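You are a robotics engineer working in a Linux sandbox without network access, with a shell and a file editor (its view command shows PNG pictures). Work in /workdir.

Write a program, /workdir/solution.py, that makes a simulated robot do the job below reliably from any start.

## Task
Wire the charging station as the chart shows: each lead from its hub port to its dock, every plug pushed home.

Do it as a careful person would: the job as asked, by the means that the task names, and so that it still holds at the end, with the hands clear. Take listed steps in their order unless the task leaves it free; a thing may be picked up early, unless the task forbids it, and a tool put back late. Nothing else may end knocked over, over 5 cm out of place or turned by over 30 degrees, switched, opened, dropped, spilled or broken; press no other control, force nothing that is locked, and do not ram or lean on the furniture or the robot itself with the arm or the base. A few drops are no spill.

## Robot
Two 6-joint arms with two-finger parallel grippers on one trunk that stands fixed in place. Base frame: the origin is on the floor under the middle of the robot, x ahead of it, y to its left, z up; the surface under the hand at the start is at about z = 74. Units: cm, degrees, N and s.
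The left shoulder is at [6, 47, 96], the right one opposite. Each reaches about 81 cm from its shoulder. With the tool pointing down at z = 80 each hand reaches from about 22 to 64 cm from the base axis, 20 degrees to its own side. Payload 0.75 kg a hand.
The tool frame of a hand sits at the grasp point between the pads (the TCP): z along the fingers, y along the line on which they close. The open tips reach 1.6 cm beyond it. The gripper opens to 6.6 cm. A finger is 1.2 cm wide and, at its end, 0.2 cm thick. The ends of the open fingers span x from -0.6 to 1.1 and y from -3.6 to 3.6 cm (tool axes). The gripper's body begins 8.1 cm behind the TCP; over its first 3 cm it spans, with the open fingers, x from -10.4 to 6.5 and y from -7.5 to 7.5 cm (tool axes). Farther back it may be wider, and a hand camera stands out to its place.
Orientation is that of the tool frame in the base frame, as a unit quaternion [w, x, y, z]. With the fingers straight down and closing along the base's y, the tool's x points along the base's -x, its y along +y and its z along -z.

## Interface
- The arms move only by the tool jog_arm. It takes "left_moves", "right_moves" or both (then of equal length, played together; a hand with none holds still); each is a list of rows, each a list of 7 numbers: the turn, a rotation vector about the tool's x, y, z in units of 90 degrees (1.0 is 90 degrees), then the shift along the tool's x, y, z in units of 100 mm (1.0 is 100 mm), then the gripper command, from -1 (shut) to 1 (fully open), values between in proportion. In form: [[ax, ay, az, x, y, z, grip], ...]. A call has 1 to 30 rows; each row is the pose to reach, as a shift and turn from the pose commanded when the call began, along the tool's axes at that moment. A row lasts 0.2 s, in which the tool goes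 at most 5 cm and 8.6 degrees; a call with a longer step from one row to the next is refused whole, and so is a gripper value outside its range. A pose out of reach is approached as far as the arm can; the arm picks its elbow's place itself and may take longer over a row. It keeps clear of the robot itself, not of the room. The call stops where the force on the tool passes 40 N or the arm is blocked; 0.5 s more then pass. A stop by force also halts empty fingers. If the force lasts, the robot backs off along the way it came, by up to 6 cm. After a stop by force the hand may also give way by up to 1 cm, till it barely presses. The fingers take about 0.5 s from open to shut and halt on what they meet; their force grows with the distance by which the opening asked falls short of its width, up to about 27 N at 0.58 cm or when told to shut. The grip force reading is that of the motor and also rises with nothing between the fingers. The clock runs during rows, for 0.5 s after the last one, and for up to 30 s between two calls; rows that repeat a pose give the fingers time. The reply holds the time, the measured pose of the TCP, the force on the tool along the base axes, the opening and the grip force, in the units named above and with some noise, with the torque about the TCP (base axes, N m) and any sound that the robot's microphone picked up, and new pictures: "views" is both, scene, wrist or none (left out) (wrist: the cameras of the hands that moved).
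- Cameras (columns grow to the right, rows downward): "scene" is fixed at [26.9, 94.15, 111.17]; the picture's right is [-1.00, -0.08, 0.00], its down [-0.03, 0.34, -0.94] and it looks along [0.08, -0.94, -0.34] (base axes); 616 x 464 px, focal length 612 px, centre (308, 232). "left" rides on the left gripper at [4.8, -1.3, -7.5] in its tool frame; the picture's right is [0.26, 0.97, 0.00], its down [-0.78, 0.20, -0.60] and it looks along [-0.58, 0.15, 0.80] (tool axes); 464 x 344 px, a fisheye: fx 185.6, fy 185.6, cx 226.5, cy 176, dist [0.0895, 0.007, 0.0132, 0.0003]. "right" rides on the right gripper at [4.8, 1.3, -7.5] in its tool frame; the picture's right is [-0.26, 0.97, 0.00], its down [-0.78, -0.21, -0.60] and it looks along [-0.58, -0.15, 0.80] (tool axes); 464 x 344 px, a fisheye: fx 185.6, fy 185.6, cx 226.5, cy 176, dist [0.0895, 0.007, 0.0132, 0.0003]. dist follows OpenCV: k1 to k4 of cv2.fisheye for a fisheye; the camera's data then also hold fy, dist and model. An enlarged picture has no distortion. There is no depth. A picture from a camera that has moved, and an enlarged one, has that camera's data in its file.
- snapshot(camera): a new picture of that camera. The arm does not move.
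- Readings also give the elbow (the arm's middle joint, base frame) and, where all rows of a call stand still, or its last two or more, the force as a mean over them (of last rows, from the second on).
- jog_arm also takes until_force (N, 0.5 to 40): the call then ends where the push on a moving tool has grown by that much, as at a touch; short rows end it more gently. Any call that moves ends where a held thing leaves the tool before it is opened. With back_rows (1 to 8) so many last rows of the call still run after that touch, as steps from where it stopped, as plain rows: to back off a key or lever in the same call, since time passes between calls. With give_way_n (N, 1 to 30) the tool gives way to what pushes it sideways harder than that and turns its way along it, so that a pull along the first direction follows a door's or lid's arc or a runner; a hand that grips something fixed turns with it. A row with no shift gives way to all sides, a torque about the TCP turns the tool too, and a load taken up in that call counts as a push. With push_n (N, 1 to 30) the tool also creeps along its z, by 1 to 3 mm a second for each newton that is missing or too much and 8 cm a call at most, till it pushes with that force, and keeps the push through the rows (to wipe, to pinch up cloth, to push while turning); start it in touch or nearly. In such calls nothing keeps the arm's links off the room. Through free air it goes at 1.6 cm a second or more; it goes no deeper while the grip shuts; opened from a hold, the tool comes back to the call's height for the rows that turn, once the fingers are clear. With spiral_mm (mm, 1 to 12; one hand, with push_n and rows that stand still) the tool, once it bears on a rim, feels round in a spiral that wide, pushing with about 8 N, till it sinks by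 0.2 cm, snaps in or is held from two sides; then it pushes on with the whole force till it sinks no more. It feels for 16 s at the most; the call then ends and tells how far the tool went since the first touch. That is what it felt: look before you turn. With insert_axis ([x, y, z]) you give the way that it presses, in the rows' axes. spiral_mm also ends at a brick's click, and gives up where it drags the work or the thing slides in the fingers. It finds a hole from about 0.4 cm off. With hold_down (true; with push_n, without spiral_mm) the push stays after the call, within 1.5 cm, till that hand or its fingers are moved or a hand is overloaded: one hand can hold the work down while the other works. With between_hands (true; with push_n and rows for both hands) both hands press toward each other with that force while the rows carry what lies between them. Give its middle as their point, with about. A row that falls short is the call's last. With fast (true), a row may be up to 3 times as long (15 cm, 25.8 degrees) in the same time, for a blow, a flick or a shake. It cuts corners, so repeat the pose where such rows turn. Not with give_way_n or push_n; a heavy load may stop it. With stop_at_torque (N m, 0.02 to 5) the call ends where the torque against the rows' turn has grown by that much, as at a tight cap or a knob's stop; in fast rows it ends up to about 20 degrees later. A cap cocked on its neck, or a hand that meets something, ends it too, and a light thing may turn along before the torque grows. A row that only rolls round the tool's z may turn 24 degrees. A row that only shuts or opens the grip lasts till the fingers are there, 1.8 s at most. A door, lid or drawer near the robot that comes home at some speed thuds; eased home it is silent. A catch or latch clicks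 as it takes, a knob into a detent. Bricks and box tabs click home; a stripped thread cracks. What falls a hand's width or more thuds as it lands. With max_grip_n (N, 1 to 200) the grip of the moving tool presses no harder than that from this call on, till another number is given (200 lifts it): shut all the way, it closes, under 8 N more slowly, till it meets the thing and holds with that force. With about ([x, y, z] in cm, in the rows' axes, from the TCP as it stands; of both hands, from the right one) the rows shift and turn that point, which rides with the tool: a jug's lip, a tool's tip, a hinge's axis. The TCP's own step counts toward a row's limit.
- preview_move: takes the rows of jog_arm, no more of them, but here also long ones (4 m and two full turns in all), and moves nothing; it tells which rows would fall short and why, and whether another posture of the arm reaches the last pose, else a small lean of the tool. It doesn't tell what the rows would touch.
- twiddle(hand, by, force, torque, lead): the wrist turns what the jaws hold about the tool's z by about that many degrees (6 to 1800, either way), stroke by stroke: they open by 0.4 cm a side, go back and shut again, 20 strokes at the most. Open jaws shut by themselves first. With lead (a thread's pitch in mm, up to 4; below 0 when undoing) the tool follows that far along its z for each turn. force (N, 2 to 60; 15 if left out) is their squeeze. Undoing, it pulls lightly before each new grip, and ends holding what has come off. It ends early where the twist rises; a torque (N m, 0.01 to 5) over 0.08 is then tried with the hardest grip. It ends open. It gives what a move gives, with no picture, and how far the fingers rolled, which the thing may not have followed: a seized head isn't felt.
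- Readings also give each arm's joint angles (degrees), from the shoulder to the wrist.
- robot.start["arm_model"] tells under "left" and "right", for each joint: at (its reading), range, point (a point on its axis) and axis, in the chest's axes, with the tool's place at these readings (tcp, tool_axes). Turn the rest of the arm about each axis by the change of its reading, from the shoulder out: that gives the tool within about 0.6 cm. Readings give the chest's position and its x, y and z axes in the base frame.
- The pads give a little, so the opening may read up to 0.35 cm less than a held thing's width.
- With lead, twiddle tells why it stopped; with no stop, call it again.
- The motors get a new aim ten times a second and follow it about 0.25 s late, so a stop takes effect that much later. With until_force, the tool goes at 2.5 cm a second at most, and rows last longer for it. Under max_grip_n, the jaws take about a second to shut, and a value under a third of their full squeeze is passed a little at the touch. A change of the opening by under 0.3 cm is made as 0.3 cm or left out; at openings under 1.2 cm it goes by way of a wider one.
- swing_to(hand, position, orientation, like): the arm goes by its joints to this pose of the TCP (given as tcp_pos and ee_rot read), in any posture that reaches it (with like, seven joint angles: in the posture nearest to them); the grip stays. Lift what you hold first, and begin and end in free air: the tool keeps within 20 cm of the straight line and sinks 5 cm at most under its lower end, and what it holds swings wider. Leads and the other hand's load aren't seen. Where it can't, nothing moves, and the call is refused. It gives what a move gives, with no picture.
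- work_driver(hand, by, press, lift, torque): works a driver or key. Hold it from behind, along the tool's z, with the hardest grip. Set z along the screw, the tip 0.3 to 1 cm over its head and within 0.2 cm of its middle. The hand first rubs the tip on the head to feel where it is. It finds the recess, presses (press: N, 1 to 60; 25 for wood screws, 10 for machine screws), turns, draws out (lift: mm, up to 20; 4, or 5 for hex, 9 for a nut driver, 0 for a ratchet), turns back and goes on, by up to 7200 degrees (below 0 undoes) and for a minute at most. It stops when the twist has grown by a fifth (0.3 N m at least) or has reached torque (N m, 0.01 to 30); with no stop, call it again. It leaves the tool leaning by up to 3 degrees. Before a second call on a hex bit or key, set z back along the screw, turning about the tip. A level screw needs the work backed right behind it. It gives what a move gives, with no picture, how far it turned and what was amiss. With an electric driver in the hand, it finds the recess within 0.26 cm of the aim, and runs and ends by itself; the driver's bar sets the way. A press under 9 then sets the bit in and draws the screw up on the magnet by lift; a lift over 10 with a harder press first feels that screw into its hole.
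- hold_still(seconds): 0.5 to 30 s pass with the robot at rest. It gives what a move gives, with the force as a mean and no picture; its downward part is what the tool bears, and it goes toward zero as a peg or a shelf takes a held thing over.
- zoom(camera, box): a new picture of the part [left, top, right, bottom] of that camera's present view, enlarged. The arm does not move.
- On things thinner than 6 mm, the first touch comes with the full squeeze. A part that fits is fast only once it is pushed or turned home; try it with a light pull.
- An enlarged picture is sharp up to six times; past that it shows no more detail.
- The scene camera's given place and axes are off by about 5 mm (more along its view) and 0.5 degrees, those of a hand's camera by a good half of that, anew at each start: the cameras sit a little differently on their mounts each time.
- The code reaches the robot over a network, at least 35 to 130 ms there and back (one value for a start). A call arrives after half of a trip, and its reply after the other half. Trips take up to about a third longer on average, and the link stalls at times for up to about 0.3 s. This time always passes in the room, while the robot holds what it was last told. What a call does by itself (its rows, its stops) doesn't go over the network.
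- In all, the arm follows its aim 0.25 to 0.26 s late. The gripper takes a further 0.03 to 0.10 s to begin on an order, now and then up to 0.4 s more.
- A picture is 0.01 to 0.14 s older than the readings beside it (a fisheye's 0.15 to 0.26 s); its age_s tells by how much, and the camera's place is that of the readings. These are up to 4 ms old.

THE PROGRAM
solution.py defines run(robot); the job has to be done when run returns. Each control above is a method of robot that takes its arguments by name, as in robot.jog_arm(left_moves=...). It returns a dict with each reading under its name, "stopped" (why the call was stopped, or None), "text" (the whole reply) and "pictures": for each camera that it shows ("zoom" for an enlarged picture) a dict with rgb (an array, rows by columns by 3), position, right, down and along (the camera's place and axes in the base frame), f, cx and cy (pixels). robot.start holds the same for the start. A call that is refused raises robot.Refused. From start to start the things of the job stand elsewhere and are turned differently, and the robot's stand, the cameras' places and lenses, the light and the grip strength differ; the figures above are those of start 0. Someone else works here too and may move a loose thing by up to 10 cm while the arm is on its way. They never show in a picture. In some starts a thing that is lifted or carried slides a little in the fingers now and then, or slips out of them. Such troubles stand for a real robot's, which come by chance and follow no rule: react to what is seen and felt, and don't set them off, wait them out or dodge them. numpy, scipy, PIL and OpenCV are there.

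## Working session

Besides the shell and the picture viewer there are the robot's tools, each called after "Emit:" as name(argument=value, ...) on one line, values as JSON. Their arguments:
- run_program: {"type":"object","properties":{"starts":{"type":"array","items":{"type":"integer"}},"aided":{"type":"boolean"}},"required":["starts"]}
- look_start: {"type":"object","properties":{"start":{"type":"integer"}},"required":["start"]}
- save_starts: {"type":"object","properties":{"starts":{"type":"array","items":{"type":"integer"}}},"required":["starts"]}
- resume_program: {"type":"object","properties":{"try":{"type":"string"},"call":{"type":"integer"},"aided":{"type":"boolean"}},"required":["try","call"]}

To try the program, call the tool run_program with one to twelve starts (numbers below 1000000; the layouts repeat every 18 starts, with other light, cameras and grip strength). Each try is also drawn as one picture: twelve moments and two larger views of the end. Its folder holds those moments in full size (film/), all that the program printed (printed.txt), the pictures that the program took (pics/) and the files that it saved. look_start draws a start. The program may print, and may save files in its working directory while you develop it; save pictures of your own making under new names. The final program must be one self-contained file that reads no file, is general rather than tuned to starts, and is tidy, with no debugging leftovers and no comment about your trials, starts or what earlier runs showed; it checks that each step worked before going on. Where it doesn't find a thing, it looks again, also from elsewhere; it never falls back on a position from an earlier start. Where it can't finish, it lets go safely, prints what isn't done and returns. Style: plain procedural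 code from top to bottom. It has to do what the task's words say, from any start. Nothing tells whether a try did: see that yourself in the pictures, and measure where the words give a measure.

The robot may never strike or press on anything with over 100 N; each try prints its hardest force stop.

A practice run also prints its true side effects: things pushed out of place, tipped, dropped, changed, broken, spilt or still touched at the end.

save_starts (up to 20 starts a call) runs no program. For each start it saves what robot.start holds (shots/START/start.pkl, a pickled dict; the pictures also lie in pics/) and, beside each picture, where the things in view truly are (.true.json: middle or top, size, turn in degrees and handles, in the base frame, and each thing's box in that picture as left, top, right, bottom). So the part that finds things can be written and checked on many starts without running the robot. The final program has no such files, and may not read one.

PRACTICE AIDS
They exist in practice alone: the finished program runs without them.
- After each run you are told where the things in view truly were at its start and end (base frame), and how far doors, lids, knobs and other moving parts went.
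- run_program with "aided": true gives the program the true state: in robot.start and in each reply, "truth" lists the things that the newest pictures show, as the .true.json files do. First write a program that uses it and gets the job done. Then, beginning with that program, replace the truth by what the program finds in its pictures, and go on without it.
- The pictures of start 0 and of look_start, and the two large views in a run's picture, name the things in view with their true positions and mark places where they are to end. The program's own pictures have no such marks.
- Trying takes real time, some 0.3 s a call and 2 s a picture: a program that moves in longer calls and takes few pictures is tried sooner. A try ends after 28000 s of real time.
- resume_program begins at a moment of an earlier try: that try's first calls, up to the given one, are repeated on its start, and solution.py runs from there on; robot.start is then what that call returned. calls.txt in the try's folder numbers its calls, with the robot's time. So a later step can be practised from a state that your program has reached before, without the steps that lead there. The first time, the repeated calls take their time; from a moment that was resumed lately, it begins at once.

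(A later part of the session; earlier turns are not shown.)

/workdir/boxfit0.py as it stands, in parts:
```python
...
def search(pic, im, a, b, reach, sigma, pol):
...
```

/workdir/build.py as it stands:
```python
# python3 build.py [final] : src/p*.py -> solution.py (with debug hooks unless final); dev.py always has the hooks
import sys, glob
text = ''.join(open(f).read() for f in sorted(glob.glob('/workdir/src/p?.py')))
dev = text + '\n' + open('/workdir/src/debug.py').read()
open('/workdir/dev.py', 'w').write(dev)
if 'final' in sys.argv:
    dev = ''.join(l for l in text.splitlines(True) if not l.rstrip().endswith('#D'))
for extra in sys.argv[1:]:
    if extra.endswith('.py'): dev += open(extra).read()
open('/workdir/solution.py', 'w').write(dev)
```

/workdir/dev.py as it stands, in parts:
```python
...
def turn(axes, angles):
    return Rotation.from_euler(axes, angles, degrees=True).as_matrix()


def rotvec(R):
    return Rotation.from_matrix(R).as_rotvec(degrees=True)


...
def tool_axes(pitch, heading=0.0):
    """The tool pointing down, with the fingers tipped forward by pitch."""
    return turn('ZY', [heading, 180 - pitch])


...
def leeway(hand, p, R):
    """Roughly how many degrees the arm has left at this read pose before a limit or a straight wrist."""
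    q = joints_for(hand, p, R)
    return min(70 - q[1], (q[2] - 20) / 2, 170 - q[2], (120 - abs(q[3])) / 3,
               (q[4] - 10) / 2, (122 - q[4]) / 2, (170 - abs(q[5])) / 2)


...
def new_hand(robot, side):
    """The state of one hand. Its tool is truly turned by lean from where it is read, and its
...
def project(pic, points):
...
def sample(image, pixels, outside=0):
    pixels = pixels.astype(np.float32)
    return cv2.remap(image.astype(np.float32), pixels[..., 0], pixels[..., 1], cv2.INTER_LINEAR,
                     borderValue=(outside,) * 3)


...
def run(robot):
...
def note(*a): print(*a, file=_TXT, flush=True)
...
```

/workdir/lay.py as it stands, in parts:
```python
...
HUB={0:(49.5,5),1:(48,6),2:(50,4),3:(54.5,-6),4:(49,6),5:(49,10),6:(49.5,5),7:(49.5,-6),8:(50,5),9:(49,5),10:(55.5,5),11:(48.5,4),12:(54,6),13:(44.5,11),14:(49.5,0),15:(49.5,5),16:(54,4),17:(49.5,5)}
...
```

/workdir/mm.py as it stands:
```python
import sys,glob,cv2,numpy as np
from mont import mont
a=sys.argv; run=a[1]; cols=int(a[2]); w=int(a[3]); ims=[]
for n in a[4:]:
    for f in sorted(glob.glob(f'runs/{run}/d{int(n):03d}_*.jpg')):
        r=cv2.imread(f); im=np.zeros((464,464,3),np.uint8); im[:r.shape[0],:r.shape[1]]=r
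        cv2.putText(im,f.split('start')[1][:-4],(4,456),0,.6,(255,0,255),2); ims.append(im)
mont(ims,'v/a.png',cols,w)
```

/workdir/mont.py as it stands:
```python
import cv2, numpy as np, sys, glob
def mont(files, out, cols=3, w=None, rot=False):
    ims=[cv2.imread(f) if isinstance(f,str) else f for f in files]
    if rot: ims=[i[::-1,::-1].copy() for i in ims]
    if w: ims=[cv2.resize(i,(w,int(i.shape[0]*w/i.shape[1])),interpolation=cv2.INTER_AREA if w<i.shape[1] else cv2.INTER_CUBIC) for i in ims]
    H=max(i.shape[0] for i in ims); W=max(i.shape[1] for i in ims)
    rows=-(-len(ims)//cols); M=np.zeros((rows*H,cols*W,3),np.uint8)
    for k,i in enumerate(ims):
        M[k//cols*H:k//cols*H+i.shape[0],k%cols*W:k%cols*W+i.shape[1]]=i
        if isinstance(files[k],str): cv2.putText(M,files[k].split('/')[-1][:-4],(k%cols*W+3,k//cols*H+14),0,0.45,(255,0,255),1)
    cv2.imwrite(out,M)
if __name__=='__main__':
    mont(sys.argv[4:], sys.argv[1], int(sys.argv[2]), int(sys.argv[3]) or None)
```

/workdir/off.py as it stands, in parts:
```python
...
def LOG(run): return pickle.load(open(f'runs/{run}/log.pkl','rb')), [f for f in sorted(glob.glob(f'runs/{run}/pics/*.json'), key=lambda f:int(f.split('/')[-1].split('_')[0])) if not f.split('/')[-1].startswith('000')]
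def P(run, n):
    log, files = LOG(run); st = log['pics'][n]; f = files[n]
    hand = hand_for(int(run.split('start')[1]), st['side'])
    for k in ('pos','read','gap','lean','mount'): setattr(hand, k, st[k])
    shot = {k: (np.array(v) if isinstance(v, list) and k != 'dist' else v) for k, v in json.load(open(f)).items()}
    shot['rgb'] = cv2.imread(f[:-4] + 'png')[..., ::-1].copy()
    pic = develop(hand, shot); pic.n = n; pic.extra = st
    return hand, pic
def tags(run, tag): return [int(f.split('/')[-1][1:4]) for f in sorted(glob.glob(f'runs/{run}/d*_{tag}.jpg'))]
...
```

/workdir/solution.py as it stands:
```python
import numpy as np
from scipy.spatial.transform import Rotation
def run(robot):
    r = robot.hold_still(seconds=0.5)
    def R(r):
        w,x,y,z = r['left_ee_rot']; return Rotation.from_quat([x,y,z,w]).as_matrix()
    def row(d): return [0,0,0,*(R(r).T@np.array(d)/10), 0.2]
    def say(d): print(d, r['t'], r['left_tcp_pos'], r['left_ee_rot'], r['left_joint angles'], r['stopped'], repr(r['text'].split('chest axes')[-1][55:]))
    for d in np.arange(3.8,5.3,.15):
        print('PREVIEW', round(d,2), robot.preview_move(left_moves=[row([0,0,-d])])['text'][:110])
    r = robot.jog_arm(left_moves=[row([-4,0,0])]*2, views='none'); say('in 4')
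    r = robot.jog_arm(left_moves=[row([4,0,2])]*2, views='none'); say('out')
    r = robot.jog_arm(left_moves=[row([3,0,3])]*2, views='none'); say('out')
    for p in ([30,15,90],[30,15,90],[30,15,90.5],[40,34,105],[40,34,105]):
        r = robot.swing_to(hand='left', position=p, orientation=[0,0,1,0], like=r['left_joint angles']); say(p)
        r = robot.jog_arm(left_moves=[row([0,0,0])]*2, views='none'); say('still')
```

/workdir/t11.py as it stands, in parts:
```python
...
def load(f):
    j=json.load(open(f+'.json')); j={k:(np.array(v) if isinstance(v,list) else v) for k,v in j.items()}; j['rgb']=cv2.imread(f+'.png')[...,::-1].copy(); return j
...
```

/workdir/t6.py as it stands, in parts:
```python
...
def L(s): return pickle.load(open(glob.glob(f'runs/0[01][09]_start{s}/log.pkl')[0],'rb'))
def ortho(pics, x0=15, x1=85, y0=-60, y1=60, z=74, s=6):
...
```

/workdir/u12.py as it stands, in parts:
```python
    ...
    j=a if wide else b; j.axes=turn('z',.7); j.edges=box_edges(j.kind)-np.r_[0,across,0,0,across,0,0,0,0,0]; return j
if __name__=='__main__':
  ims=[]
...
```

```bash
cd /workdir && cat > top.py <<'E'
# python3 top.py RUN [first count cols] : top views from pairs of 'leads' pictures
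from off import *
import sys
def top(run, ns, s=7):
    x, y = np.meshgrid(np.arange(58, 16, -1/s), np.arange(64, -56, -1/s), indexing='ij')
    plane = np.stack([x, y, np.full_like(x, 74.5)], -1); best = np.full(x.shape, -1e9); im = np.zeros(x.shape + (3,), np.uint8)
    for n in ns:
        hand, pic = P(run, n); px = project(pic, plane); v = sample(pic.raw, px)
        ok = (sample(1 - (pic.finger[1] | pic.finger[-1]), px) > .5) & (v.max(2) > 25)
        m = np.where(ok, -np.linalg.norm(plane - pic.at, axis=2), -1e8); u = m > best; im[u] = v[u][:, ::-1]; best = np.maximum(m, best)
    for yy in range(-50, 61, 10): cv2.putText(im, str(yy), (int((64 - yy) * s) - 8, 10), 0, .35, (255, 0, 255), 1)
    for xx in range(20, 56, 10): cv2.putText(im, str(xx), (0, int((58 - xx) * s) + 4), 0, .35, (255, 0, 255), 1)
    cv2.putText(im, run[4:] + ' ' + str(ns), (24, im.shape[0] - 6), 0, .55, (255, 0, 255), 2); return im
def pairs(run):
    t = tags(run, 'leads'); log = LOG(run)[0]['pics']
    return [(a, a + 1) for a in t if a + 1 in t and a + 1 < len(log) and log[a]['pos'][2] > 100 and log[a + 1]['pos'][2] > 100 and log[a]['side'] == 'left' and log[a + 1]['side'] == 'right']
if __name__ == '__main__':
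    a = sys.argv; first = int(a[2]) if len(a) > 2 else 0; n = int(a[3]) if len(a) > 3 else 10
    ps = pairs(a[1]); print(ps); ims = [top(a[1], p) for p in ps[first:first + n]]; ims += [ims[0] * 0] * (len(ims) % 2)
    cv2.imwrite('v/a.png', np.vstack([np.hstack(ims[i:i + 2]) for i in range(0, len(ims), 2)]))
E
python3 top.py 023_start0 0 12
```

```text
[(15, 16), (20, 21), (27, 28), (32, 33), (40, 41), (45, 46), (52, 53), (56, 57), (63, 64), (68, 69), (75, 76), (79, 80), (83, 84), (87, 88), (92, 93), (99, 100), (106, 107), (113, 114), (119, 120), (127, 128), (131, 132), (135, 136), (140, 141), (144, 145), (148, 149), (152, 153), (156, 157), (160, 161), (164, 165), (168, 169), (172, 173), (176, 177), (181, 182), (185, 186), (189, 190), (193, 194), (197, 198), (201, 202), (205, 206), (209, 210), (213, 214), (222, 223), (225, 226), (229, 230), (233, 234)]
```

View /workdir/v/a.png

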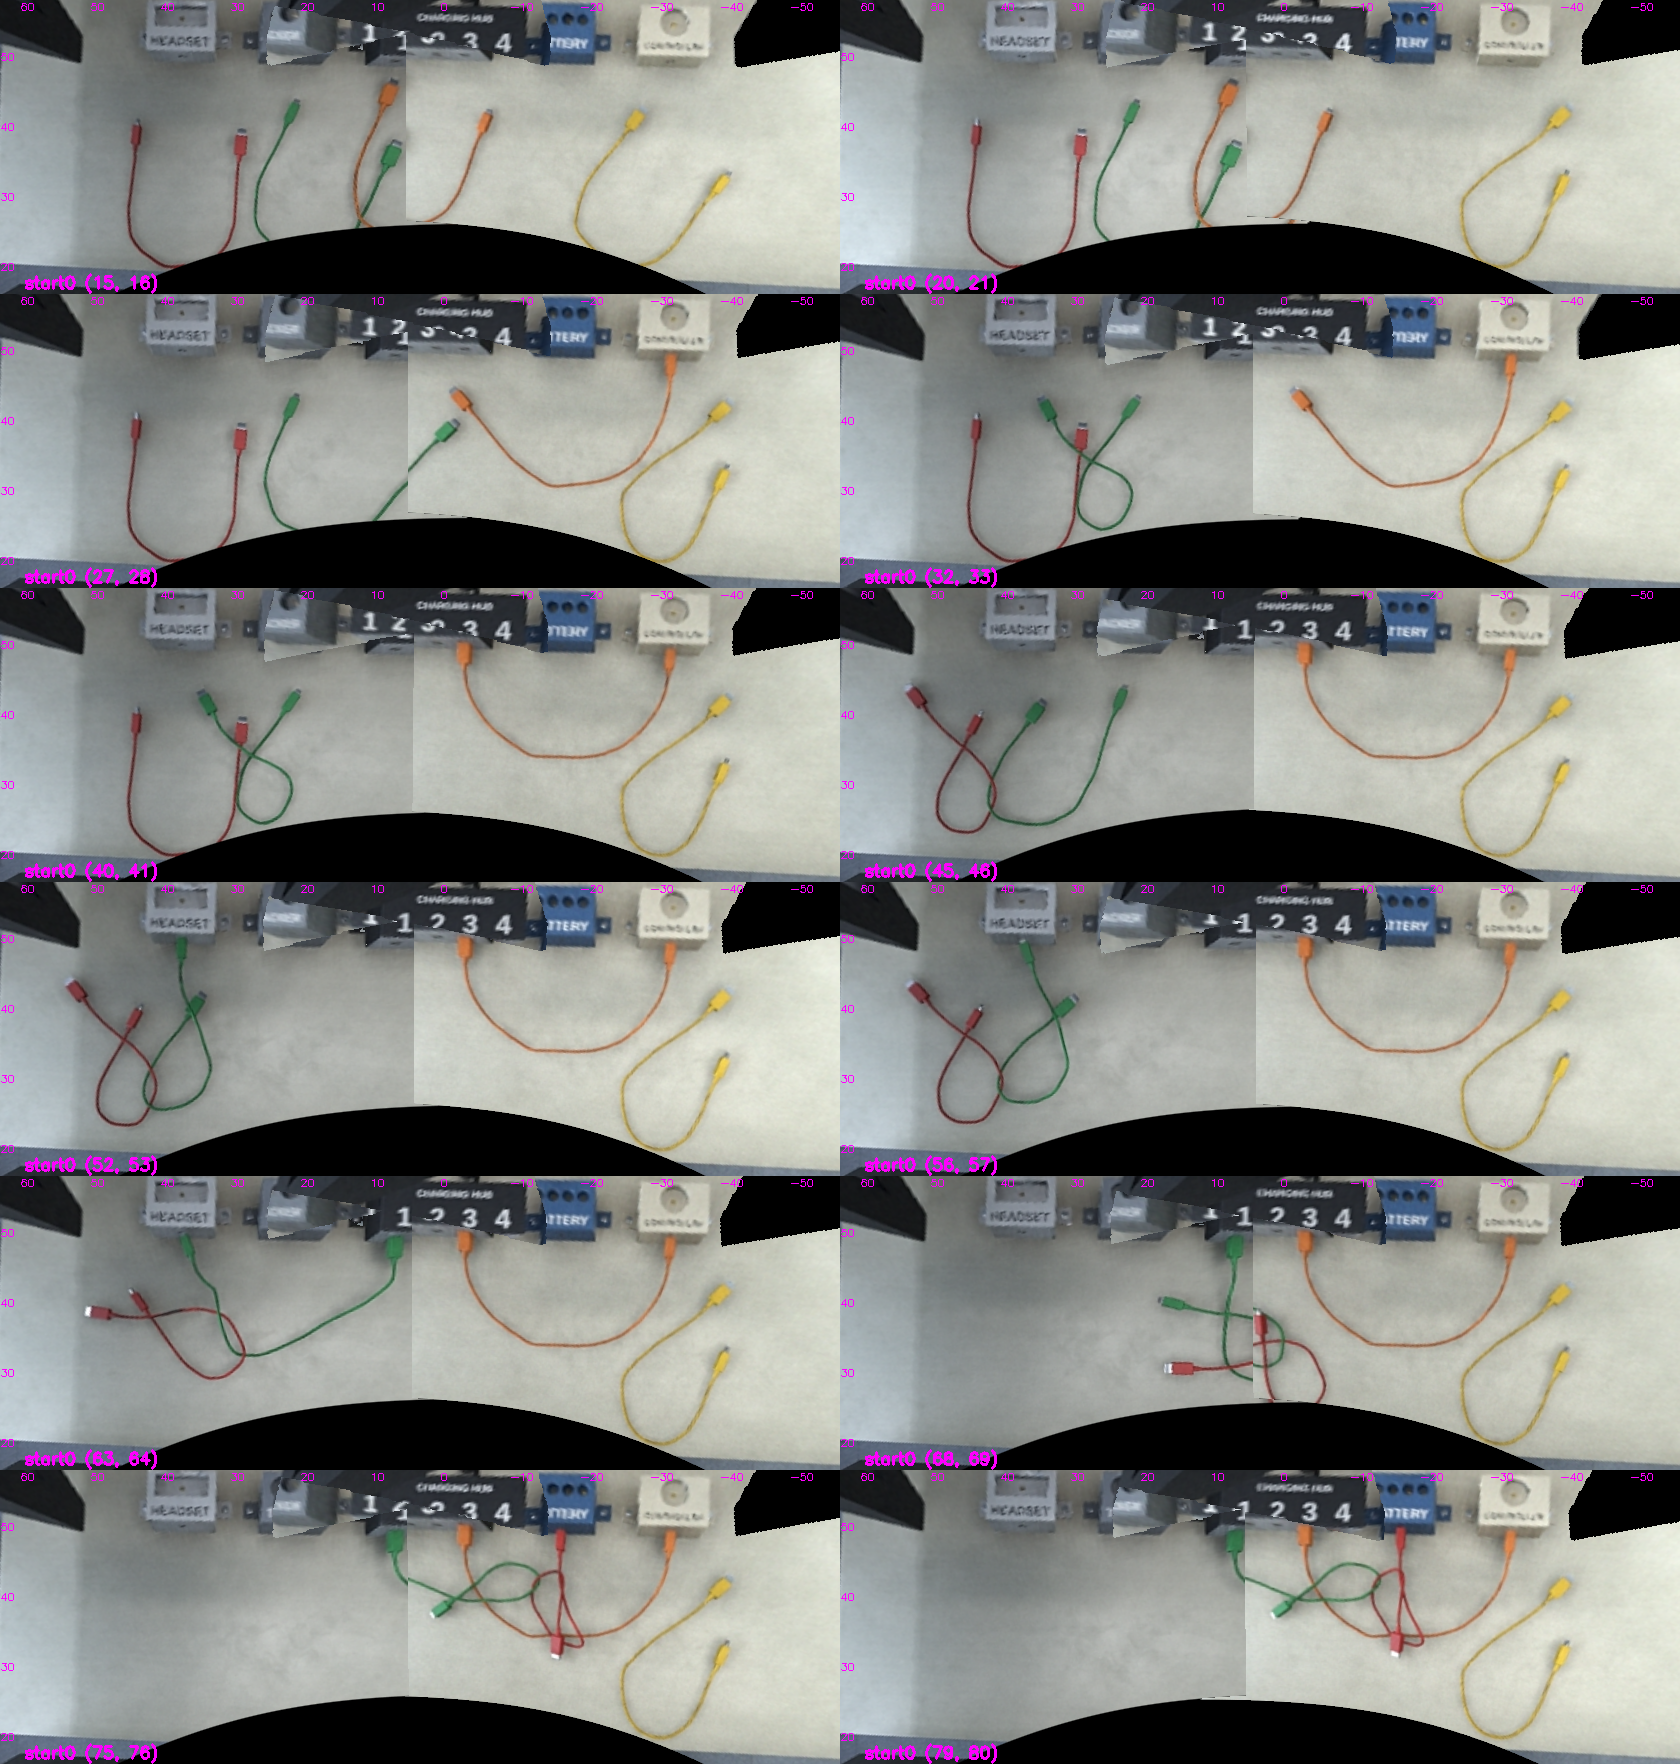

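```bash
cd /workdir && cat lay.py; sed -n 1,40p t6.py; ls v | head -50
```

```text
import json,glob,cv2,numpy as np
from mont import mont
HUB={0:(49.5,5),1:(48,6),2:(50,4),3:(54.5,-6),4:(49,6),5:(49,10),6:(49.5,5),7:(49.5,-6),8:(50,5),9:(49,5),10:(55.5,5),11:(48.5,4),12:(54,6),13:(44.5,11),14:(49.5,0),15:(49.5,5),16:(54,4),17:(49.5,5)}
COL=dict(red=(40,40,220),green=(40,160,40),orange=(20,130,250),yellow=(0,200,220))
def things(s):
    out={}
    for f in glob.glob(f'shots/{s}/pics/*.true.json'):
        for t in json.load(open(f))['things']: out[t['name']]=t
    return out
if __name__=='__main__':
  ims=[]
  for s in range(18):
    T=things(s); im=np.full((190,530,3),255,np.uint8); hx,hy=HUB[s]
    P=lambda x,y:(int((hy+66-y)*4),int((hx+10-x)*4))
    cv2.rectangle(im,P(hx+6.5,hy+9),P(hx,hy-9),(0,0,0),1)
    for d in (35,20,-20,-35): cv2.rectangle(im,P(hx+6.5,hy+d+4.5),P(hx,hy+d-4.5),(0,0,0),1)
    cv2.line(im,P(hx-29,hy+62),P(hx-29,hy-62),(150,150,150),1)
    for y in (47,-47): cv2.circle(im,P(hx-33,y),3,(0,0,0),-1)
    row=[]
    for n,t in T.items():
        c=n.split()[0]
        if n.endswith('plug'):
            h=np.radians(t['yaw']+90); x,y=t['centre'][:2]; d=np.array([np.cos(h),np.sin(h)])*2.4
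            cv2.line(im,P(x-d[0],y-d[1]),P(x+d[0],y+d[1]),COL[c],7 if 'wide' in n else 3); row.append((n,round(x-hx),round(y-hy),round(t['yaw']+90),t['tilt'],t['centre'][2]))
        elif n.endswith('lead'):
            cs=np.array([P(*q[:2]) for q in t['corners']]); cv2.polylines(im,[cs],True,COL[c],1)
    cv2.putText(im,str(s),(5,20),0,.7,(255,0,255),2); ims.append(im)
    print(s,' '.join(f'{n[0]}{n.split()[1][0]}({x},{y},{h})'+('' if t==90 and z<74.7 else f'!{t},{z}') for n,x,y,h,t,z in sorted(row,key=lambda r:-r[2])))
  mont(ims,'v/a.png',3,530)
from boxfit0 import *
from mont import mont
import glob
def L(s): return pickle.load(open(glob.glob(f'runs/0[01][09]_start{s}/log.pkl')[0],'rb'))
def ortho(pics, x0=15, x1=85, y0=-60, y1=60, z=74, s=6):
    X, Y = np.meshgrid(np.arange(x1, x0, -1/s), np.arange(y1, y0, -1/s), indexing='ij')
    P = np.stack([X, Y, np.full_like(X, z)], -1); out = np.zeros(X.shape+(3,), np.uint8); best = np.full(X.shape, 1e9)
    for pic in pics:
        uv = project(pic, P).astype(np.float32); H, W = pic['rgb'].shape[:2]
        d = np.linalg.norm(P - pic['position'], axis=-1)
        ok = (uv.min(-1) > 0) & (uv[..., 0] < W) & (uv[..., 1] < H) & (d < best)
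        out[ok] = cv2.remap(pic['rgb'], uv[..., 0], uv[..., 1], cv2.INTER_LINEAR)[ok]; best[ok] = d[ok]
    return out[..., ::-1].copy()
if __name__ == '__main__':
    ims = []
    for s in range(18):
        l = L(s); im = ortho([l['leads']['pictures'][k] for k in ('left', 'right')], s=4.5); cv2.putText(im, str(s), (5, 20), 0, .7, (255, 0, 255), 2); ims.append(im)
    mont(ims[:9], 'v/o1.png', 3); mont(ims[9:], 'v/o2.png', 3)
a.png
o1.png
o2.png
o3.png
r1.png
scan0.pkl
scan1.pkl
scenes0.png
scenes1.png
scenes2.png
t.png
wr.png
```

```bash
cd /workdir && python3 - <<'E'
from t6 import *
from lay import HUB
ims=[]
for s in range(18):
    l=L(s); hx,hy=HUB[s]; im=ortho([l['leads']['pictures'][k] for k in ('left','right')],x0=hx-33,x1=hx+5,y0=hy-54,y1=hy+54,s=5.5); cv2.putText(im,str(s),(5,20),0,.7,(255,0,255),2); ims.append(im[:209,:594])
cv2.imwrite('v/a.png',np.vstack([np.hstack(ims[i:i+3]) for i in range(0,18,3)]))
E
cp v/a.png v/layouts.png; python3 lay.py
```

```text
0 rb(-11,41,-4) rw(-12,26,-4) gs(-7,19,-22) ow(-4,6,-20) gw(-13,5,-22) os(-9,-8,-20) yw(-8,-30,-35) yb(-17,-42,-35)
1 rb(-7,38,30) rw(0,25,30) gs(-7,18,-19)!87,74.5 gw(-12,4,-22) ow(-3,-1,-16) os(-7,-16,-16) yw(-5,-24,-31) yb(-12,-37,-31)
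2 rb(-10,38,31) rw(-2,25,31) gs(-5,19,-7)!88,74.5 gw(-7,4,-8) ow(-12,-3,0) os(-12,-18,0) yw(-10,-25,11) yb(-8,-40,11)
3 rb(-14,31,-10) gs(-8,18,8) rw(-16,16,-12)!87,74.6 gw(-6,4,8) ow(-11,-1,-9) os(-14,-16,-9) yw(-18,-22,29) yb(-10,-35,29)
4 rb(-4,45,-18) rw(-8,30,-18) gs(-14,21,36) gw(-5,9,36) ow(-11,-3,7) os(-9,-18,7) yw(-12,-28,31) yb(-4,-40,31)
5 rb(-2,44,-14) rw(-6,30,-13) gs(-11,19,-7) gw(-13,4,-4)!89,74.5 ow(-2,0,-32) os(-10,-13,-33) yw(-16,-25,27) yb(-9,-38,27)
6 rb(4,45,-27) rw(-3,32,-27) gs(-5,6,-2) ow(-15,0,25)!89,74.5 gw(-5,-8,-2) os(-9,-14,24) yw(-13,-28,15) yb(-9,-42,15)
7 rb(-10,42,-18) rw(-15,28,-18) gs(-5,19,-9) gw(-7,5,-9) ow(-3,-2,-28) os(-10,-15,-28) yw(-8,-23,19) yb(-4,-38,19)
8 rb(-3,40,-30) rw(-11,27,-30) gs(-6,20,-11) gw(-9,5,-11) ow(-11,-2,15) os(-8,-17,13) yw(-5,-26,-27) yb(-12,-39,-27)
9 rb(-4,37,-18) rw(-8,23,-18) gs(-10,18,-25) gw(-16,4,-25) ow(-12,-5,26) os(-5,-19,26) yw(-12,-24,34) yb(-3,-36,34)
10 rb(-19,40,9) rw(-17,25,9) gs(-13,17,2) gw(-13,2,2) ow(-11,-2,24) os(-5,-16,24) yw(-12,-27,-23) yb(-18,-41,-23)
11 rb(-10,38,-8) rw(-12,24,-8) gs(-14,16,23) ow(-11,8,10) gw(-8,3,24) os(-10,-7,5) yw(-4,-13,-1) yb(-4,-28,-1)
12 rb(-14,33,31) rw(-8,21,33)!89,74.5 gs(-4,16,-6) gw(-5,1,-7) ow(-11,-4,-6) os(-13,-18,-6) yw(-17,-28,35) yb(-9,-40,35)
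13 rb(-15,37,37) rw(-6,25,37) gs(-9,16,8) ow(-6,6,3) gw(-7,1,8) os(-5,-9,3) yw(-4,-33,34) yb(4,-46,34)
14 rb(-10,40,28) rw(-3,26,28) gs(-7,18,13) gw(-3,3,13) ow(-19,0,34) os(-10,-12,34) yw(-10,-29,-18) yb(-14,-43,-18)
15 rb(-10,35,-26) rw(-16,22,-26) gs(-6,16,-33) gw(-14,4,-33) ow(-9,-4,-21) os(-15,-18,-21) yw(-6,-22,8) yb(-4,-37,8)
16 rb(-18,40,26) rw(-11,27,26) gs(-12,20,8) ow(-2,8,-19) gw(-10,5,8) os(-7,-6,-19) yw(-10,-32,36) yb(-1,-44,36)
17 rb(-12,33,34) rw(-4,20,34) gs(-11,14,-21) gw(-16,0,-20)!89,74.5 ow(-7,-3,-32) os(-15,-16,-32) yw(-5,-25,5) yb(-4,-40,5)
```

View /workdir/v/layouts.png

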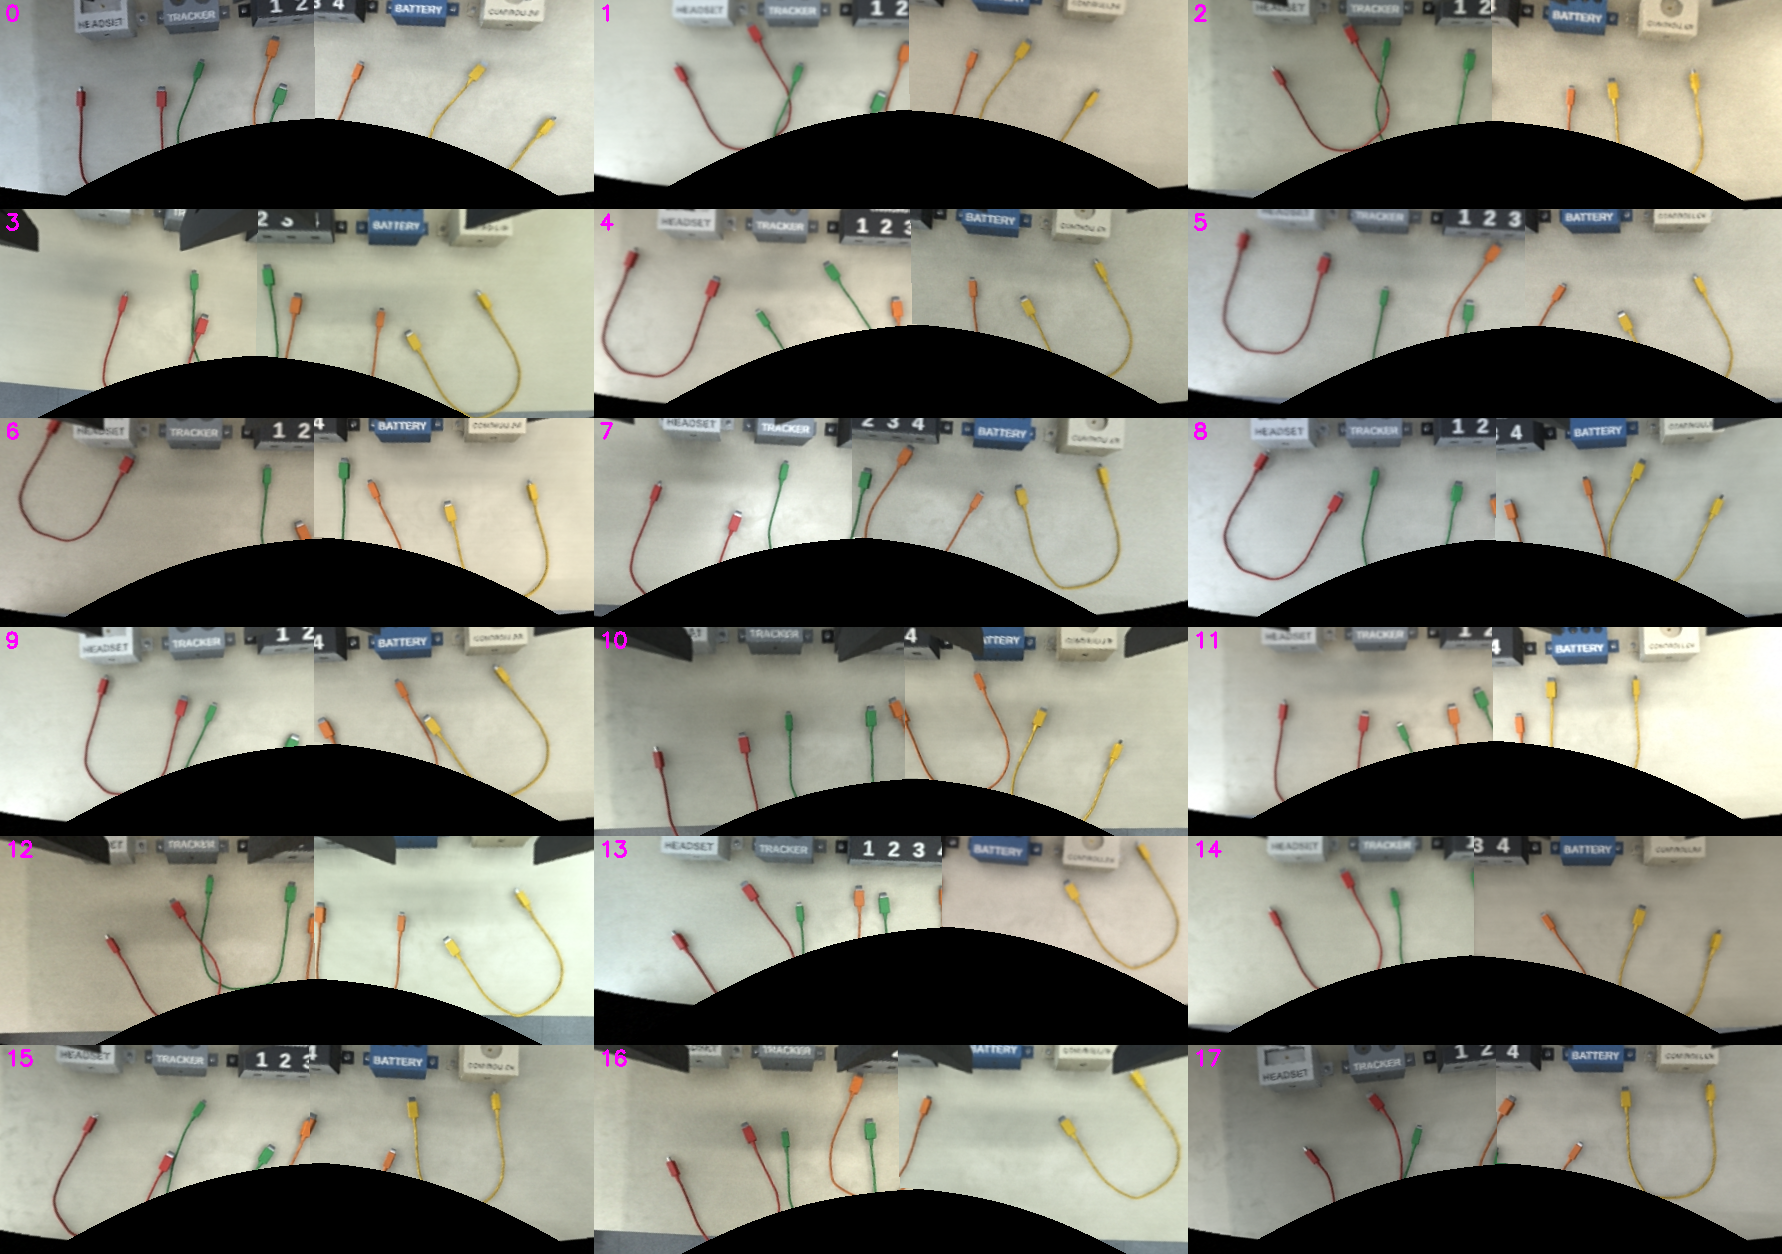

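```bash
cd /workdir && cat > x1.py <<'E'

def run(robot):
    import re
    hands = [new_hand(robot, s) for s in ('left', 'right')]
    print(robot.start['chest position'])
    out = []
    for hand in hands:
        p0, R0 = hand.aim
        for y in (22 * hand.sign, 50 * hand.sign):
          for heading in (0, 45, 90, 135, -45, -90, -135):
            for pitch, roll in ((0, 0), (20, 0), (40, 0), (-20, 0), (0, 20), (0, -20)) if abs(y) < 30 else ((0, 0), (20, 0)):
              for z in (75.7, 83) if roll == 0 and pitch >= 0 and hand.sign > 0 else (75.7,):
                R = turn('ZX', [heading, roll]) @ tool_axes(pitch)
                if leeway(hand, np.array([40, y, z]), R) < 0: continue
                rows = [[*(rotvec(R0.T @ R) / 90), *(R0.T @ (np.array(p) - p0) / 10), 0] for p in ([42, y, 95], [42, y, z], [10, y, z])]
                try: t = robot.preview_move(**{hand.side + '_moves': np.array(rows).tolist()})['text']
                except robot.Refused as e: t = str(e)
                m = re.search(r"row 3: the arm would meet the robot's body; short by ([\d.]+) cm and ([\d.]+)", t)
                out.append((hand.side, y, z, heading, pitch, roll, 10 + float(m.group(1)) if m else None, t))
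                note(*out[-1][:-1], '' if m else t[:150])
    _pickle.dump(out, open('keep.pkl', 'wb'))
E
python3 build.py x1.py
```

```text
(no output)
```

Emit:
run_program(starts=[9])

```text
start 9: the program ran to its end; ended at 12 s after 133 calls; force stops 0; side effects: none; picture: runs/026_start9/film.png
truly, at the start (base frame, cm): green lead middle [25.7, 20.9, 74.2]; green wide plug middle [33.2, 9.1, 74.5], turned -115.0 degrees; green slim plug middle [39.4, 22.7, 74.5], turned -115.0 degrees; red lead middle [31.8, 38.6, 74.2]; red wide plug middle [40.7, 27.9, 74.5], turned -108.0 degrees; red barrel plug middle [45.2, 42.2, 74.6], turned -108.0 degrees; yellow lead middle [31.7, -31.5, 74.2]; yellow wide plug middle [37.2, -18.8, 74.5], turned -56.0 degrees; yellow barrel plug middle [45.6, -31.2, 74.6], turned -56.0 degrees; orange lead middle [30.1, -11.9, 74.2]; orange wide plug middle [37.4, 0.0, 74.5], turned -64.0 degrees; orange slim plug middle [43.8, -13.6, 74.5], turned -64.0 degrees; wiring chart middle [72.1, -3.1, 87.3], turned -90.0 degrees
truly, at the end (base frame, cm): green lead middle [25.7, 20.9, 74.2]; green wide plug middle [33.2, 9.1, 74.5], turned -115.0 degrees; green slim plug middle [39.4, 22.7, 74.5], turned -115.0 degrees; red lead middle [31.8, 38.6, 74.2]; red wide plug middle [40.7, 27.9, 74.5], turned -108.0 degrees; red barrel plug middle [45.2, 42.2, 74.6], turned -108.0 degrees; yellow lead middle [31.7, -31.5, 74.2]; yellow wide plug middle [37.2, -18.8, 74.5], turned -56.0 degrees; yellow barrel plug middle [45.6, -31.2, 74.6], turned -56.0 degrees; orange lead middle [30.1, -11.9, 74.2]; orange wide plug middle [37.4, 0.0, 74.5], turned -64.0 degrees; orange slim plug middle [43.8, -13.6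, 74.5], turned -64.0 degrees; wiring chart middle [72.1, -3.1, 87.3], turned -90.0 degrees
[0.01, 0.01, 96.01]
```

```bash
cd /workdir && awk '{ if (NF>7) print; else printf "%s | ", $0 }' runs/026_start9/notes.txt | cut -c1-3000 | head -40; python3 - <<'E'
import pickle
print([ (s, pickle.load(open(f'/workdir/shots/{s}/start.pkl','rb'))['chest position']) for s in range(18)])
E
```

```text
left 22 75.7 0 0 0 23.3  | left 22 83 0 0 0 18.7  | left 22 75.7 0 20 0 26.3  | left 22 83 0 20 0 18.9  | left 22 75.7 0 40 0 27.7  | left 22 83 0 40 0 19.3  | left 22 75.7 0 -20 0 18.4  | left 22 75.7 0 0 20 23.9  | left 22 75.7 0 0 -20 23.5  | left 22 75.7 45 0 0 23.7  | left 22 83 45 0 0 21.1  | left 22 75.7 45 20 0 25.7  | left 22 83 45 20 0 21.4  | left 22 75.7 45 40 0 28.0  | left 22 83 45 40 0 22.1  | left 22 75.7 45 -20 0 22.2  | left 22 75.7 45 0 20 22.2  | left 22 75.7 45 0 -20 25.8  | left 22 75.7 90 0 0 25.0  | left 22 83 90 0 0 21.7  | left 22 75.7 90 20 0 25.1  | left 22 83 90 20 0 21.9  | left 22 75.7 90 40 0 25.0  | left 22 83 90 40 0 22.1  | left 22 75.7 90 -20 0 25.1  | left 22 75.7 90 0 20 21.6  | left 22 75.7 90 0 -20 None left hand would fall short: row 3 (row 3: joint 6 at its end (1 is at the shoulder); short by 25.0 cm and 1.0 degrees; no clear posture reaches the la
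left 22 75.7 135 -20 0 29.6  | left 22 75.7 135 0 20 22.1  | left 22 75.7 135 0 -20 None left hand would fall short: row 1, 2, 3 (row 1: joint 6 at its end (1 is at the shoulder); short by 0.3 cm and 9.0 degrees; no clear posture reaches t
left 22 75.7 -45 0 0 23.5  | left 22 83 -45 0 0 21.1  | left 22 75.7 -45 20 0 25.7  | left 22 83 -45 20 0 21.4  | left 22 75.7 -45 -20 0 22.4  | left 22 75.7 -45 0 20 25.8  | left 22 75.7 -45 0 -20 22.2  | left 22 75.7 -90 0 0 24.9  | left 22 83 -90 0 0 21.7  | left 22 75.7 -90 20 0 25.1  | left 22 83 -90 20 0 22.0  | left 22 75.7 -90 40 0 25.0  | left 22 83 -90 40 0 22.2  | left 22 75.7 -90 -20 0 25.1  | left 22 75.7 -90 0 20 28.0  | left 22 75.7 -90 0 -20 21.6  | left 22 75.7 -135 0 0 23.9  | left 22 83 -135 0 0 21.0  | left 22 75.7 -135 20 0 22.2  | left 22 83 -135 20 0 20.9  | left 22 75.7 -135 40 0 21.0  | left 22 83 -135 40 0 20.8  | left 22 75.7 -135 -20 0 29.2  | left 22 75.7 -135 0 20 26.3  | left 22 75.7 -135 0 -20 22.1  | left 50 75.7 0 0 0 23.6  | left 50 83 0 0 0 21.2  | left 50 83 0 20 0 25.1  | left 50 75.7 45 0 0 24.0  | left 50 83 45 0 0 22.2  | left 50 75.7 45 20 0 25.9  | left 50 83 45 20 0 24.0  | left 50 75.7 90 0 0 25.1  | left 50 83 90 0 0 22.9  | left 50 75.7 90 20 0 25.1  | left 50 83 90 20 0 23.0  | left 50 75.7 135 0 0 23.9  | left 50 83 135 0 0 22.4  | left 50 75.7 135 20 0 22.2  | left 50 83 135 20 0 21.0  | left 50 75.7 -45 0 0 24.0  | left 50 83 -45 0 0 22.5  | left 50 75.7 -45 20 0 25.9  | left 50 83 -45 20 0 24.1  | left 50 75.7 -90 0 0 25.1  | left 50 83 -90 0 0 22.9  | left 50 75.7 -90 20 0 25.1  | left 50 83 -90 20 0 22.7  | left 50 75.7 -135 0 0 25.7  | left 50 83 -135 0 0 22.3  | left 50 75.7 -135 20 0 22.2  | left 50 83 -135 20 0 21.0  | right -22 75.7 0 0 0 23.2  | right -22 75.7 0 20 0 26.6  | right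 -22 75.7 0 40 0 27.9  | right -22 75.7 0 -20 0 18.7  | right -22 75.7 0 0 20 23.3  | right -22 75.7 0 0 -20 23.8  | right -22 75.7 45 0 0 23.7  | right -22 75.7 45 20 0 25.7  | right -22 75.7 45 -20 0 22.5  | right -22 75.7 45 0 20 22.4  | right -22 75.7 45 0 -20 26.0  | right -22 75.7 90 0 0 24.7  | right -22 75.7 90 20 0 25.3  | right -22 75.7 90 40 0 25.1  | right -22 75.7 90 -20 0 25.3  | right -22 75.7 90 0 20 21.8  | right -22 75.7 90 0 -20 28.1  | right -22 75.7 135 0 0 24.1  | right -22 75.7 135 20 0 22.4  | right -22 75.7 135 40 0 21.1  | right -22 75.7 135 -20 0 29.2  | right -22 75.7 135 0 20 22.2  | right -22 75.7 135 0 -20 26.6  | right -22 75.7 -45 0 0 23.8  | right -22 75.7 -45 20 0 25.8  | right -22 75.7 -45 40 0 28.1  | right -22 75.7 -45 -20 0 22.4  | right -22 75.7 -45 0 20 26.0  | right -22 75.7 -45 0 -20 22.4  | right -22 75.7 -90 0 0 25.0  | right -22 75.7 -90 20 0 25.3  | right -22 75.7 -90 40 0 25.1  | right -22 75.7 -90 -20 0 25.3  | right -22 75.7 -90 0 20 None right hand would fall short: row 3 (row 3: joint 6 at its end (1 is at the shoulder); short by 24.2 cm and 1.0 degrees; no clear posture reaches the l
right -22 75.7 -90 0 -20 21.8  | right -22 75.7 -135 -20 0 29.5  | right -22 75.7 -135 0 20 None right hand would fall short: row 1, 2, 3 (row 1: joint 6 at its end (1 is at the shoulder); short by 1.4 cm and 10.0 degrees; no clear posture reaches
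right -22 75.7 -135 0 -20 22.2  | right -50 75.7 0 0 0 23.8  | right -50 75.7 45 0 0 24.1  | right -50 75.7 45 20 0 26.1  | right -50 75.7 90 0 0 25.3  | right -50 75.7 90 20 0 25.3  | right -50 75.7 135 0 0 25.8  | right -50 75.7 135 20 0 22.4  | right -50 75.7 -45 0 0 24.1  | right -50 75.7 -45 20 0 26.1  | right -50 75.7 -90 0 0 25.3  | right -50 75.7 -90 20 0 25.3  | right -50 75.7 -135 0 0 24.1  | right -50 75.7 -135 20 0 22.4  | 
[(0, [-0.01, 0.0, 96.01]), (1, [0.01, -0.0, 96.0]), (2, [0.0, 0.01, 96.01]), (3, [-0.01, -0.01, 96.01]), (4, [0.01, 0.01, 95.98]), (5, [-0.01, 0.01, 96.0]), (6, [-0.02, -0.0, 96.0]), (7, [-0.01, 0.0, 96.0]), (8, [-0.0, -0.0, 95.99]), (9, [0.01, 0.01, 96.01]), (10, [0.0, 0.01, 95.99]), (11, [-0.0, -0.01, 95.99]), (12, [0.0, -0.0, 96.01]), (13, [0.01, 0.01, 96.0]), (14, [-0.01, 0.01, 96.0]), (15, [-0.01, -0.0, 95.98]), (16, [-0.0, -0.0, 96.02]), (17, [-0.01, -0.03, 96.0])]
```

```bash
cd /workdir && awk '/pic 56 port/,/RESULT green slim left snap/' runs/023_start9/notes.txt | cut -c1-120; awk '/JOB the red lead in its dock 1/,/JOB the red lead in hub port 2 1/' runs/023_start0/notes.txt | grep -v spots| cut -c1-170; python3 mm.py 023_start0 4 400 54 55 81 82 90 95 96 97 98
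```

```text
   [pic 56 port]
   port [ 0.02 -0.13 -0.02] [-0.1  0.8  0.2] 0.86 16.6 [-0.02 -0.01  0.02]
      at 1.2 -1.3 [-0.07 -0.11]
      at 0.7 -0.79 [0.02 0.04]
      at 0.35 -0.34 [-0.04  0.01]
      at 0.12 -0.24 [-0.06  0.05]
      at -0.1 -0.03 [-0.05  0.05]
      f 3 0.02 [-0.06  0.03] [-10.   -0.8   2.2] 1.18
      f 6 0.06 [-0.05  0.03] [-13.5  -0.5   2.8] 1.18
      f 9 0.06 [-0.06  0.03] [-16.3   0.5   1.8] 1.18
   RESULT green slim left miss 0.06
   held [-1.49  0.01  1.45] [-0.4 -1.   0.1] 6.6 0.87 1.18 32.9 1
   [pic 57 port]
   port [ 0.05 -0.06 -0.06] [ 0.1 -1.4 -0.2] 0.85 16.0 [-0.05 -0.01  0.06]
      at 1.2 -1.34 [ 0.07 -0.19]
      at 0.7 -0.61 [-0.01 -0.12]
      at 0.35 -0.19 [-0.08 -0.14]
      at 0.12 -0.19 [-0.04 -0.14]
      at -0.1 -0.19 [-0.05 -0.16]
      f 3 -0.18 [-0.05 -0.17] [-9.9  0.1  1.4] 1.18
      f 6 -0.18 [-0.06 -0.16] [-11.5  -0.5  -0.1] 1.18
      f 9 -0.18 [-0.06 -0.16] [-15.2  -0.3  -1.8] 1.18
   RESULT green slim left miss -0.18
   held [-1.46  0.01  1.35] [-0.3 -3.   0.1] 6.5 0.86 1.18 33.4 1
   [pic 58 port]
   port [-0.09  0.01  0.09] [-0.  -0.5 -0. ] 0.87 15.8 [ 0.09 -0.01 -0.09]
      at 1.2 -1.45 [-0.08  0.24]
      at 0.7 -1.0 [0.06 0.22]
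      at 0.35 -0.63 [0.03 0.29]
      at 0.12 -0.31 [-0.07  0.38]
      at -0.1 -0.15 [-0.02  0.36]
      f 3 -0.13 [-0.02  0.34] [-5.6 -0.2 -1.3] 1.18
      f 6 -0.14 [-0.02  0.35] [-9.9  0.2 -1.3] 1.18
      f 9 -0.13 [-0.03  0.35] [-11.2   0.   -0.1] 1.18
   RESULT green slim left miss -0.13
   held [-1.47 -0.01  1.36] [-0.3 -4.   0.1] 6.5 0.86 1.18 32.8 1
   [pic 59 port]
   port [-0.01 -0.04  0.01] [-0.1 -0.1 -0. ] 0.87 16.2 [ 0.02  0.   -0.01]
      at 1.2 -1.49 [-0.   -0.12]
      at 0.7 -0.93 [-0.03 -0.04]
      at 0.35 -0.5 [-0.05 -0.06]
      at 0.12 -0.27 [-0.02 -0.09]
      at -0.1 -0.14 [-0.05 -0.13]
      f 3 -0.08 [-0.08 -0.11] [-8.   0.9  0.8] 1.18
      f 6 -0.06 [-0.09 -0.1 ] [-10.6   0.5  -0.9] 1.18
      f 9 0.02 [-0.1  -0.12] [-13.6   0.   -1.2] 1.18
      f 12 0.08 [-0.1  -0.12] [-14.    0.5  -4.1] 1.18
      f 15 0.15 [-0.07 -0.08] [-15.7   0.3  -4.7] 1.18
   >> 299.4 ['heard: snap']
      f 18 0.43 [-0.06  0.06] [-18.2   0.5  -4.2] 1.19
   RESULT green slim left snap 0.43
JOB the red lead in its dock 1 t=360.5 real=679 cpu=51
   fits 0.82 [('barrel', 8.6, 0.87), ('wide', 4.1, 0.44)] (array([38.76,  5.1 , 76.04]), array([ 1., -5.,  3.]))
   [pic 70 plug]
route right 30 barrel [38.8  5.1 76. ] 3 -> None
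   fits 0.82 [('barrel', 9.4, 0.86), ('wide', 2.3, 0.26)] (array([38.46,  5.04, 75.91]), array([-5., -8.,  2.]))
   [pic 71 near]
   grip (2.3, 0.8, 0.45) 0.02
   down [-0.02 -0.16 -0.18] [-2. -5.  1.]
   held [-1.97  0.    2.24] [ 0.  20.5 -0.1] 4.1 0.61 1.07 27.2 1
   held [-2.04 -0.    2.25] [ 0.2 19.7 -0.1] 4.5 0.84 1.07 27.3 1
   [pic 73 port]
   port [ 0.   -0.07  0.08] [ 0.1  0.1 -0. ] 0.94 5.2 [-0.    0.01 -0.01]
   held [-2.04  0.    2.3 ] [ 0. 19. -0.] 5.1 0.98 1.07 26.8 1
   [pic 74 port]
   port [-0.08 -0.02 -0.03] [-0.   0.2 -0.1] 0.94 6.3 [ 0.08 -0.01 -0.04]
      at 1.2 -1.27 [0.12 0.  ]
      at 0.7 -0.74 [-0.11 -0.04]
      at 0.35 -0.35 [ 0.05 -0.05]
      at 0.12 -0.05 [0.03 0.02]
      at -0.1 0.06 [ 0.02 -0.03]
      f 3 0.14 [ 0.02 -0.06] [-2.2  0.2 -0.6] 1.04
      f 6 0.22 [ 0.03 -0.04] [-4.2  0.  -0.8] 1.04
      f 9 0.34 [ 0.02 -0.01] [-6.4  0.2 -2.7] 1.04
      f 12 0.46 [0.02 0.04] [-9.3 -0.9 -2.3] 1.04
      f 15 0.55 [0.03 0.08] [-15.9  -1.4  -1.9] 1.04
      f 18 0.57 [0.06 0.12] [-18.3  -2.7  -1. ] 1.04
      f 20 0.59 [0.1  0.12] [-20.9  -2.9  -0.3] 1.04
      f 22 0.6 [0.1  0.12] [-21.7  -2.8  -0.6] 1.04
      f 24 0.62 [0.1  0.09] [-24.6  -2.4  -1.4] 1.04
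      f 26 0.63 [0.11 0.11] [-26.5  -3.    0.2] 1.04
      f 28 0.67 [0.11 0.13] [-26.9  -0.9  -0.5] 1.04
      f 30 0.73 [0.16 0.21] [-29.   -3.9  -2.2] 1.07
      f 32 0.81 [0.14 0.28] [-30.5  -3.   -3.5] 1.04
   RESULT red barrel right stuck 0.81
JOB the red lead in its dock 2 t=403.1 real=770 cpu=54
   fits 0.97 [('barrel', 10.7, 1.0), ('wide', 4.2, 0.37)] (array([ 49.79, -14.58,  76.57]), array([1., 2., 0.]))
   [pic 77 inspect]
   inspect red barrel [0.19 0.14 0.12] 0.84 [-0.39  0.01  0.05] out 0.44
   [pic 77 inspect]
   fits 0.97 [('barrel', 9.0, 1.0), ('wide', 4.4, 0.45)] (array([ 49.75, -14.62,  76.58]), array([2., 3., 0.]))
   [pic 78 near]
   grip (3.5, 0.8, 0.8) 0.02
   down [-0.01 -0.07 -0.02] [-1.2 -1.6  0.7]
      f 3 0.59 [0.09 0.02] [-5.  -2.6  1.2] 0.47
      f 6 0.58 [ 0.14 -0.04] [-9.4 -2.4  2.2] 0.47
      f 9 0.63 [ 0.15 -0.04] [-10.7  -2.4   2.5] 0.47
      f 12 0.67 [ 0.16 -0.04] [-10.1  -1.1   0.8] 0.47
      f 15 0.85 [0.18 0.03] [-13.1  -2.1   0.6] 0.47
   >> 420.6 ['heard: snap']
      f 18 0.91 [0.23 0.09] [-17.3  -4.1  -0.1] 0.47
JOB the red lead in hub port 2 0 t=427.1 real=805 cpu=57
   fits 0.74 [('wide', 3.8, 0.31), ('wide on edge', 3.0, 0.22), ('barrel', 1.6, 0.14)] (array([ 32.52, -16.08,  75.24]), array([ -8.,   8., 179.]))
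   fits 0.62 [('wide', 2.1, 0.17), ('wide on edge', 4.1, 0.31), ('barrel', 2.5, 0.2)] (array([ 31.63, -20.15,  74.7 ]), array([  -1.,    8., -149.]))
   [pic 81 plug]
route right 25 wide [ 32.5 -16.1  75.2] 179 -> [37.78461063 -4.70389029 74.5       ]
   fits 0.72 [('wide', 3.3, 0.35), ('wide on edge', 2.2, 0.22), ('barrel', 1.8, 0.16)] (array([ 32.13, -15.57,  74.69]), array([-19.,  12., 177.]))
   fits 0.55 [('wide', 1.0, 0.12), ('wide on edge', 2.2, 0.2), ('barrel', 1.1, 0.15)] (array([ 31.89, -19.19,  75.39]), array([  -8.,    7., -147.]))
   [pic 82 near]
SETBACK the plug is no longer where it was seen
JOB the red lead in hub port 2 1 t=446.8 real=829 cpu=61
```

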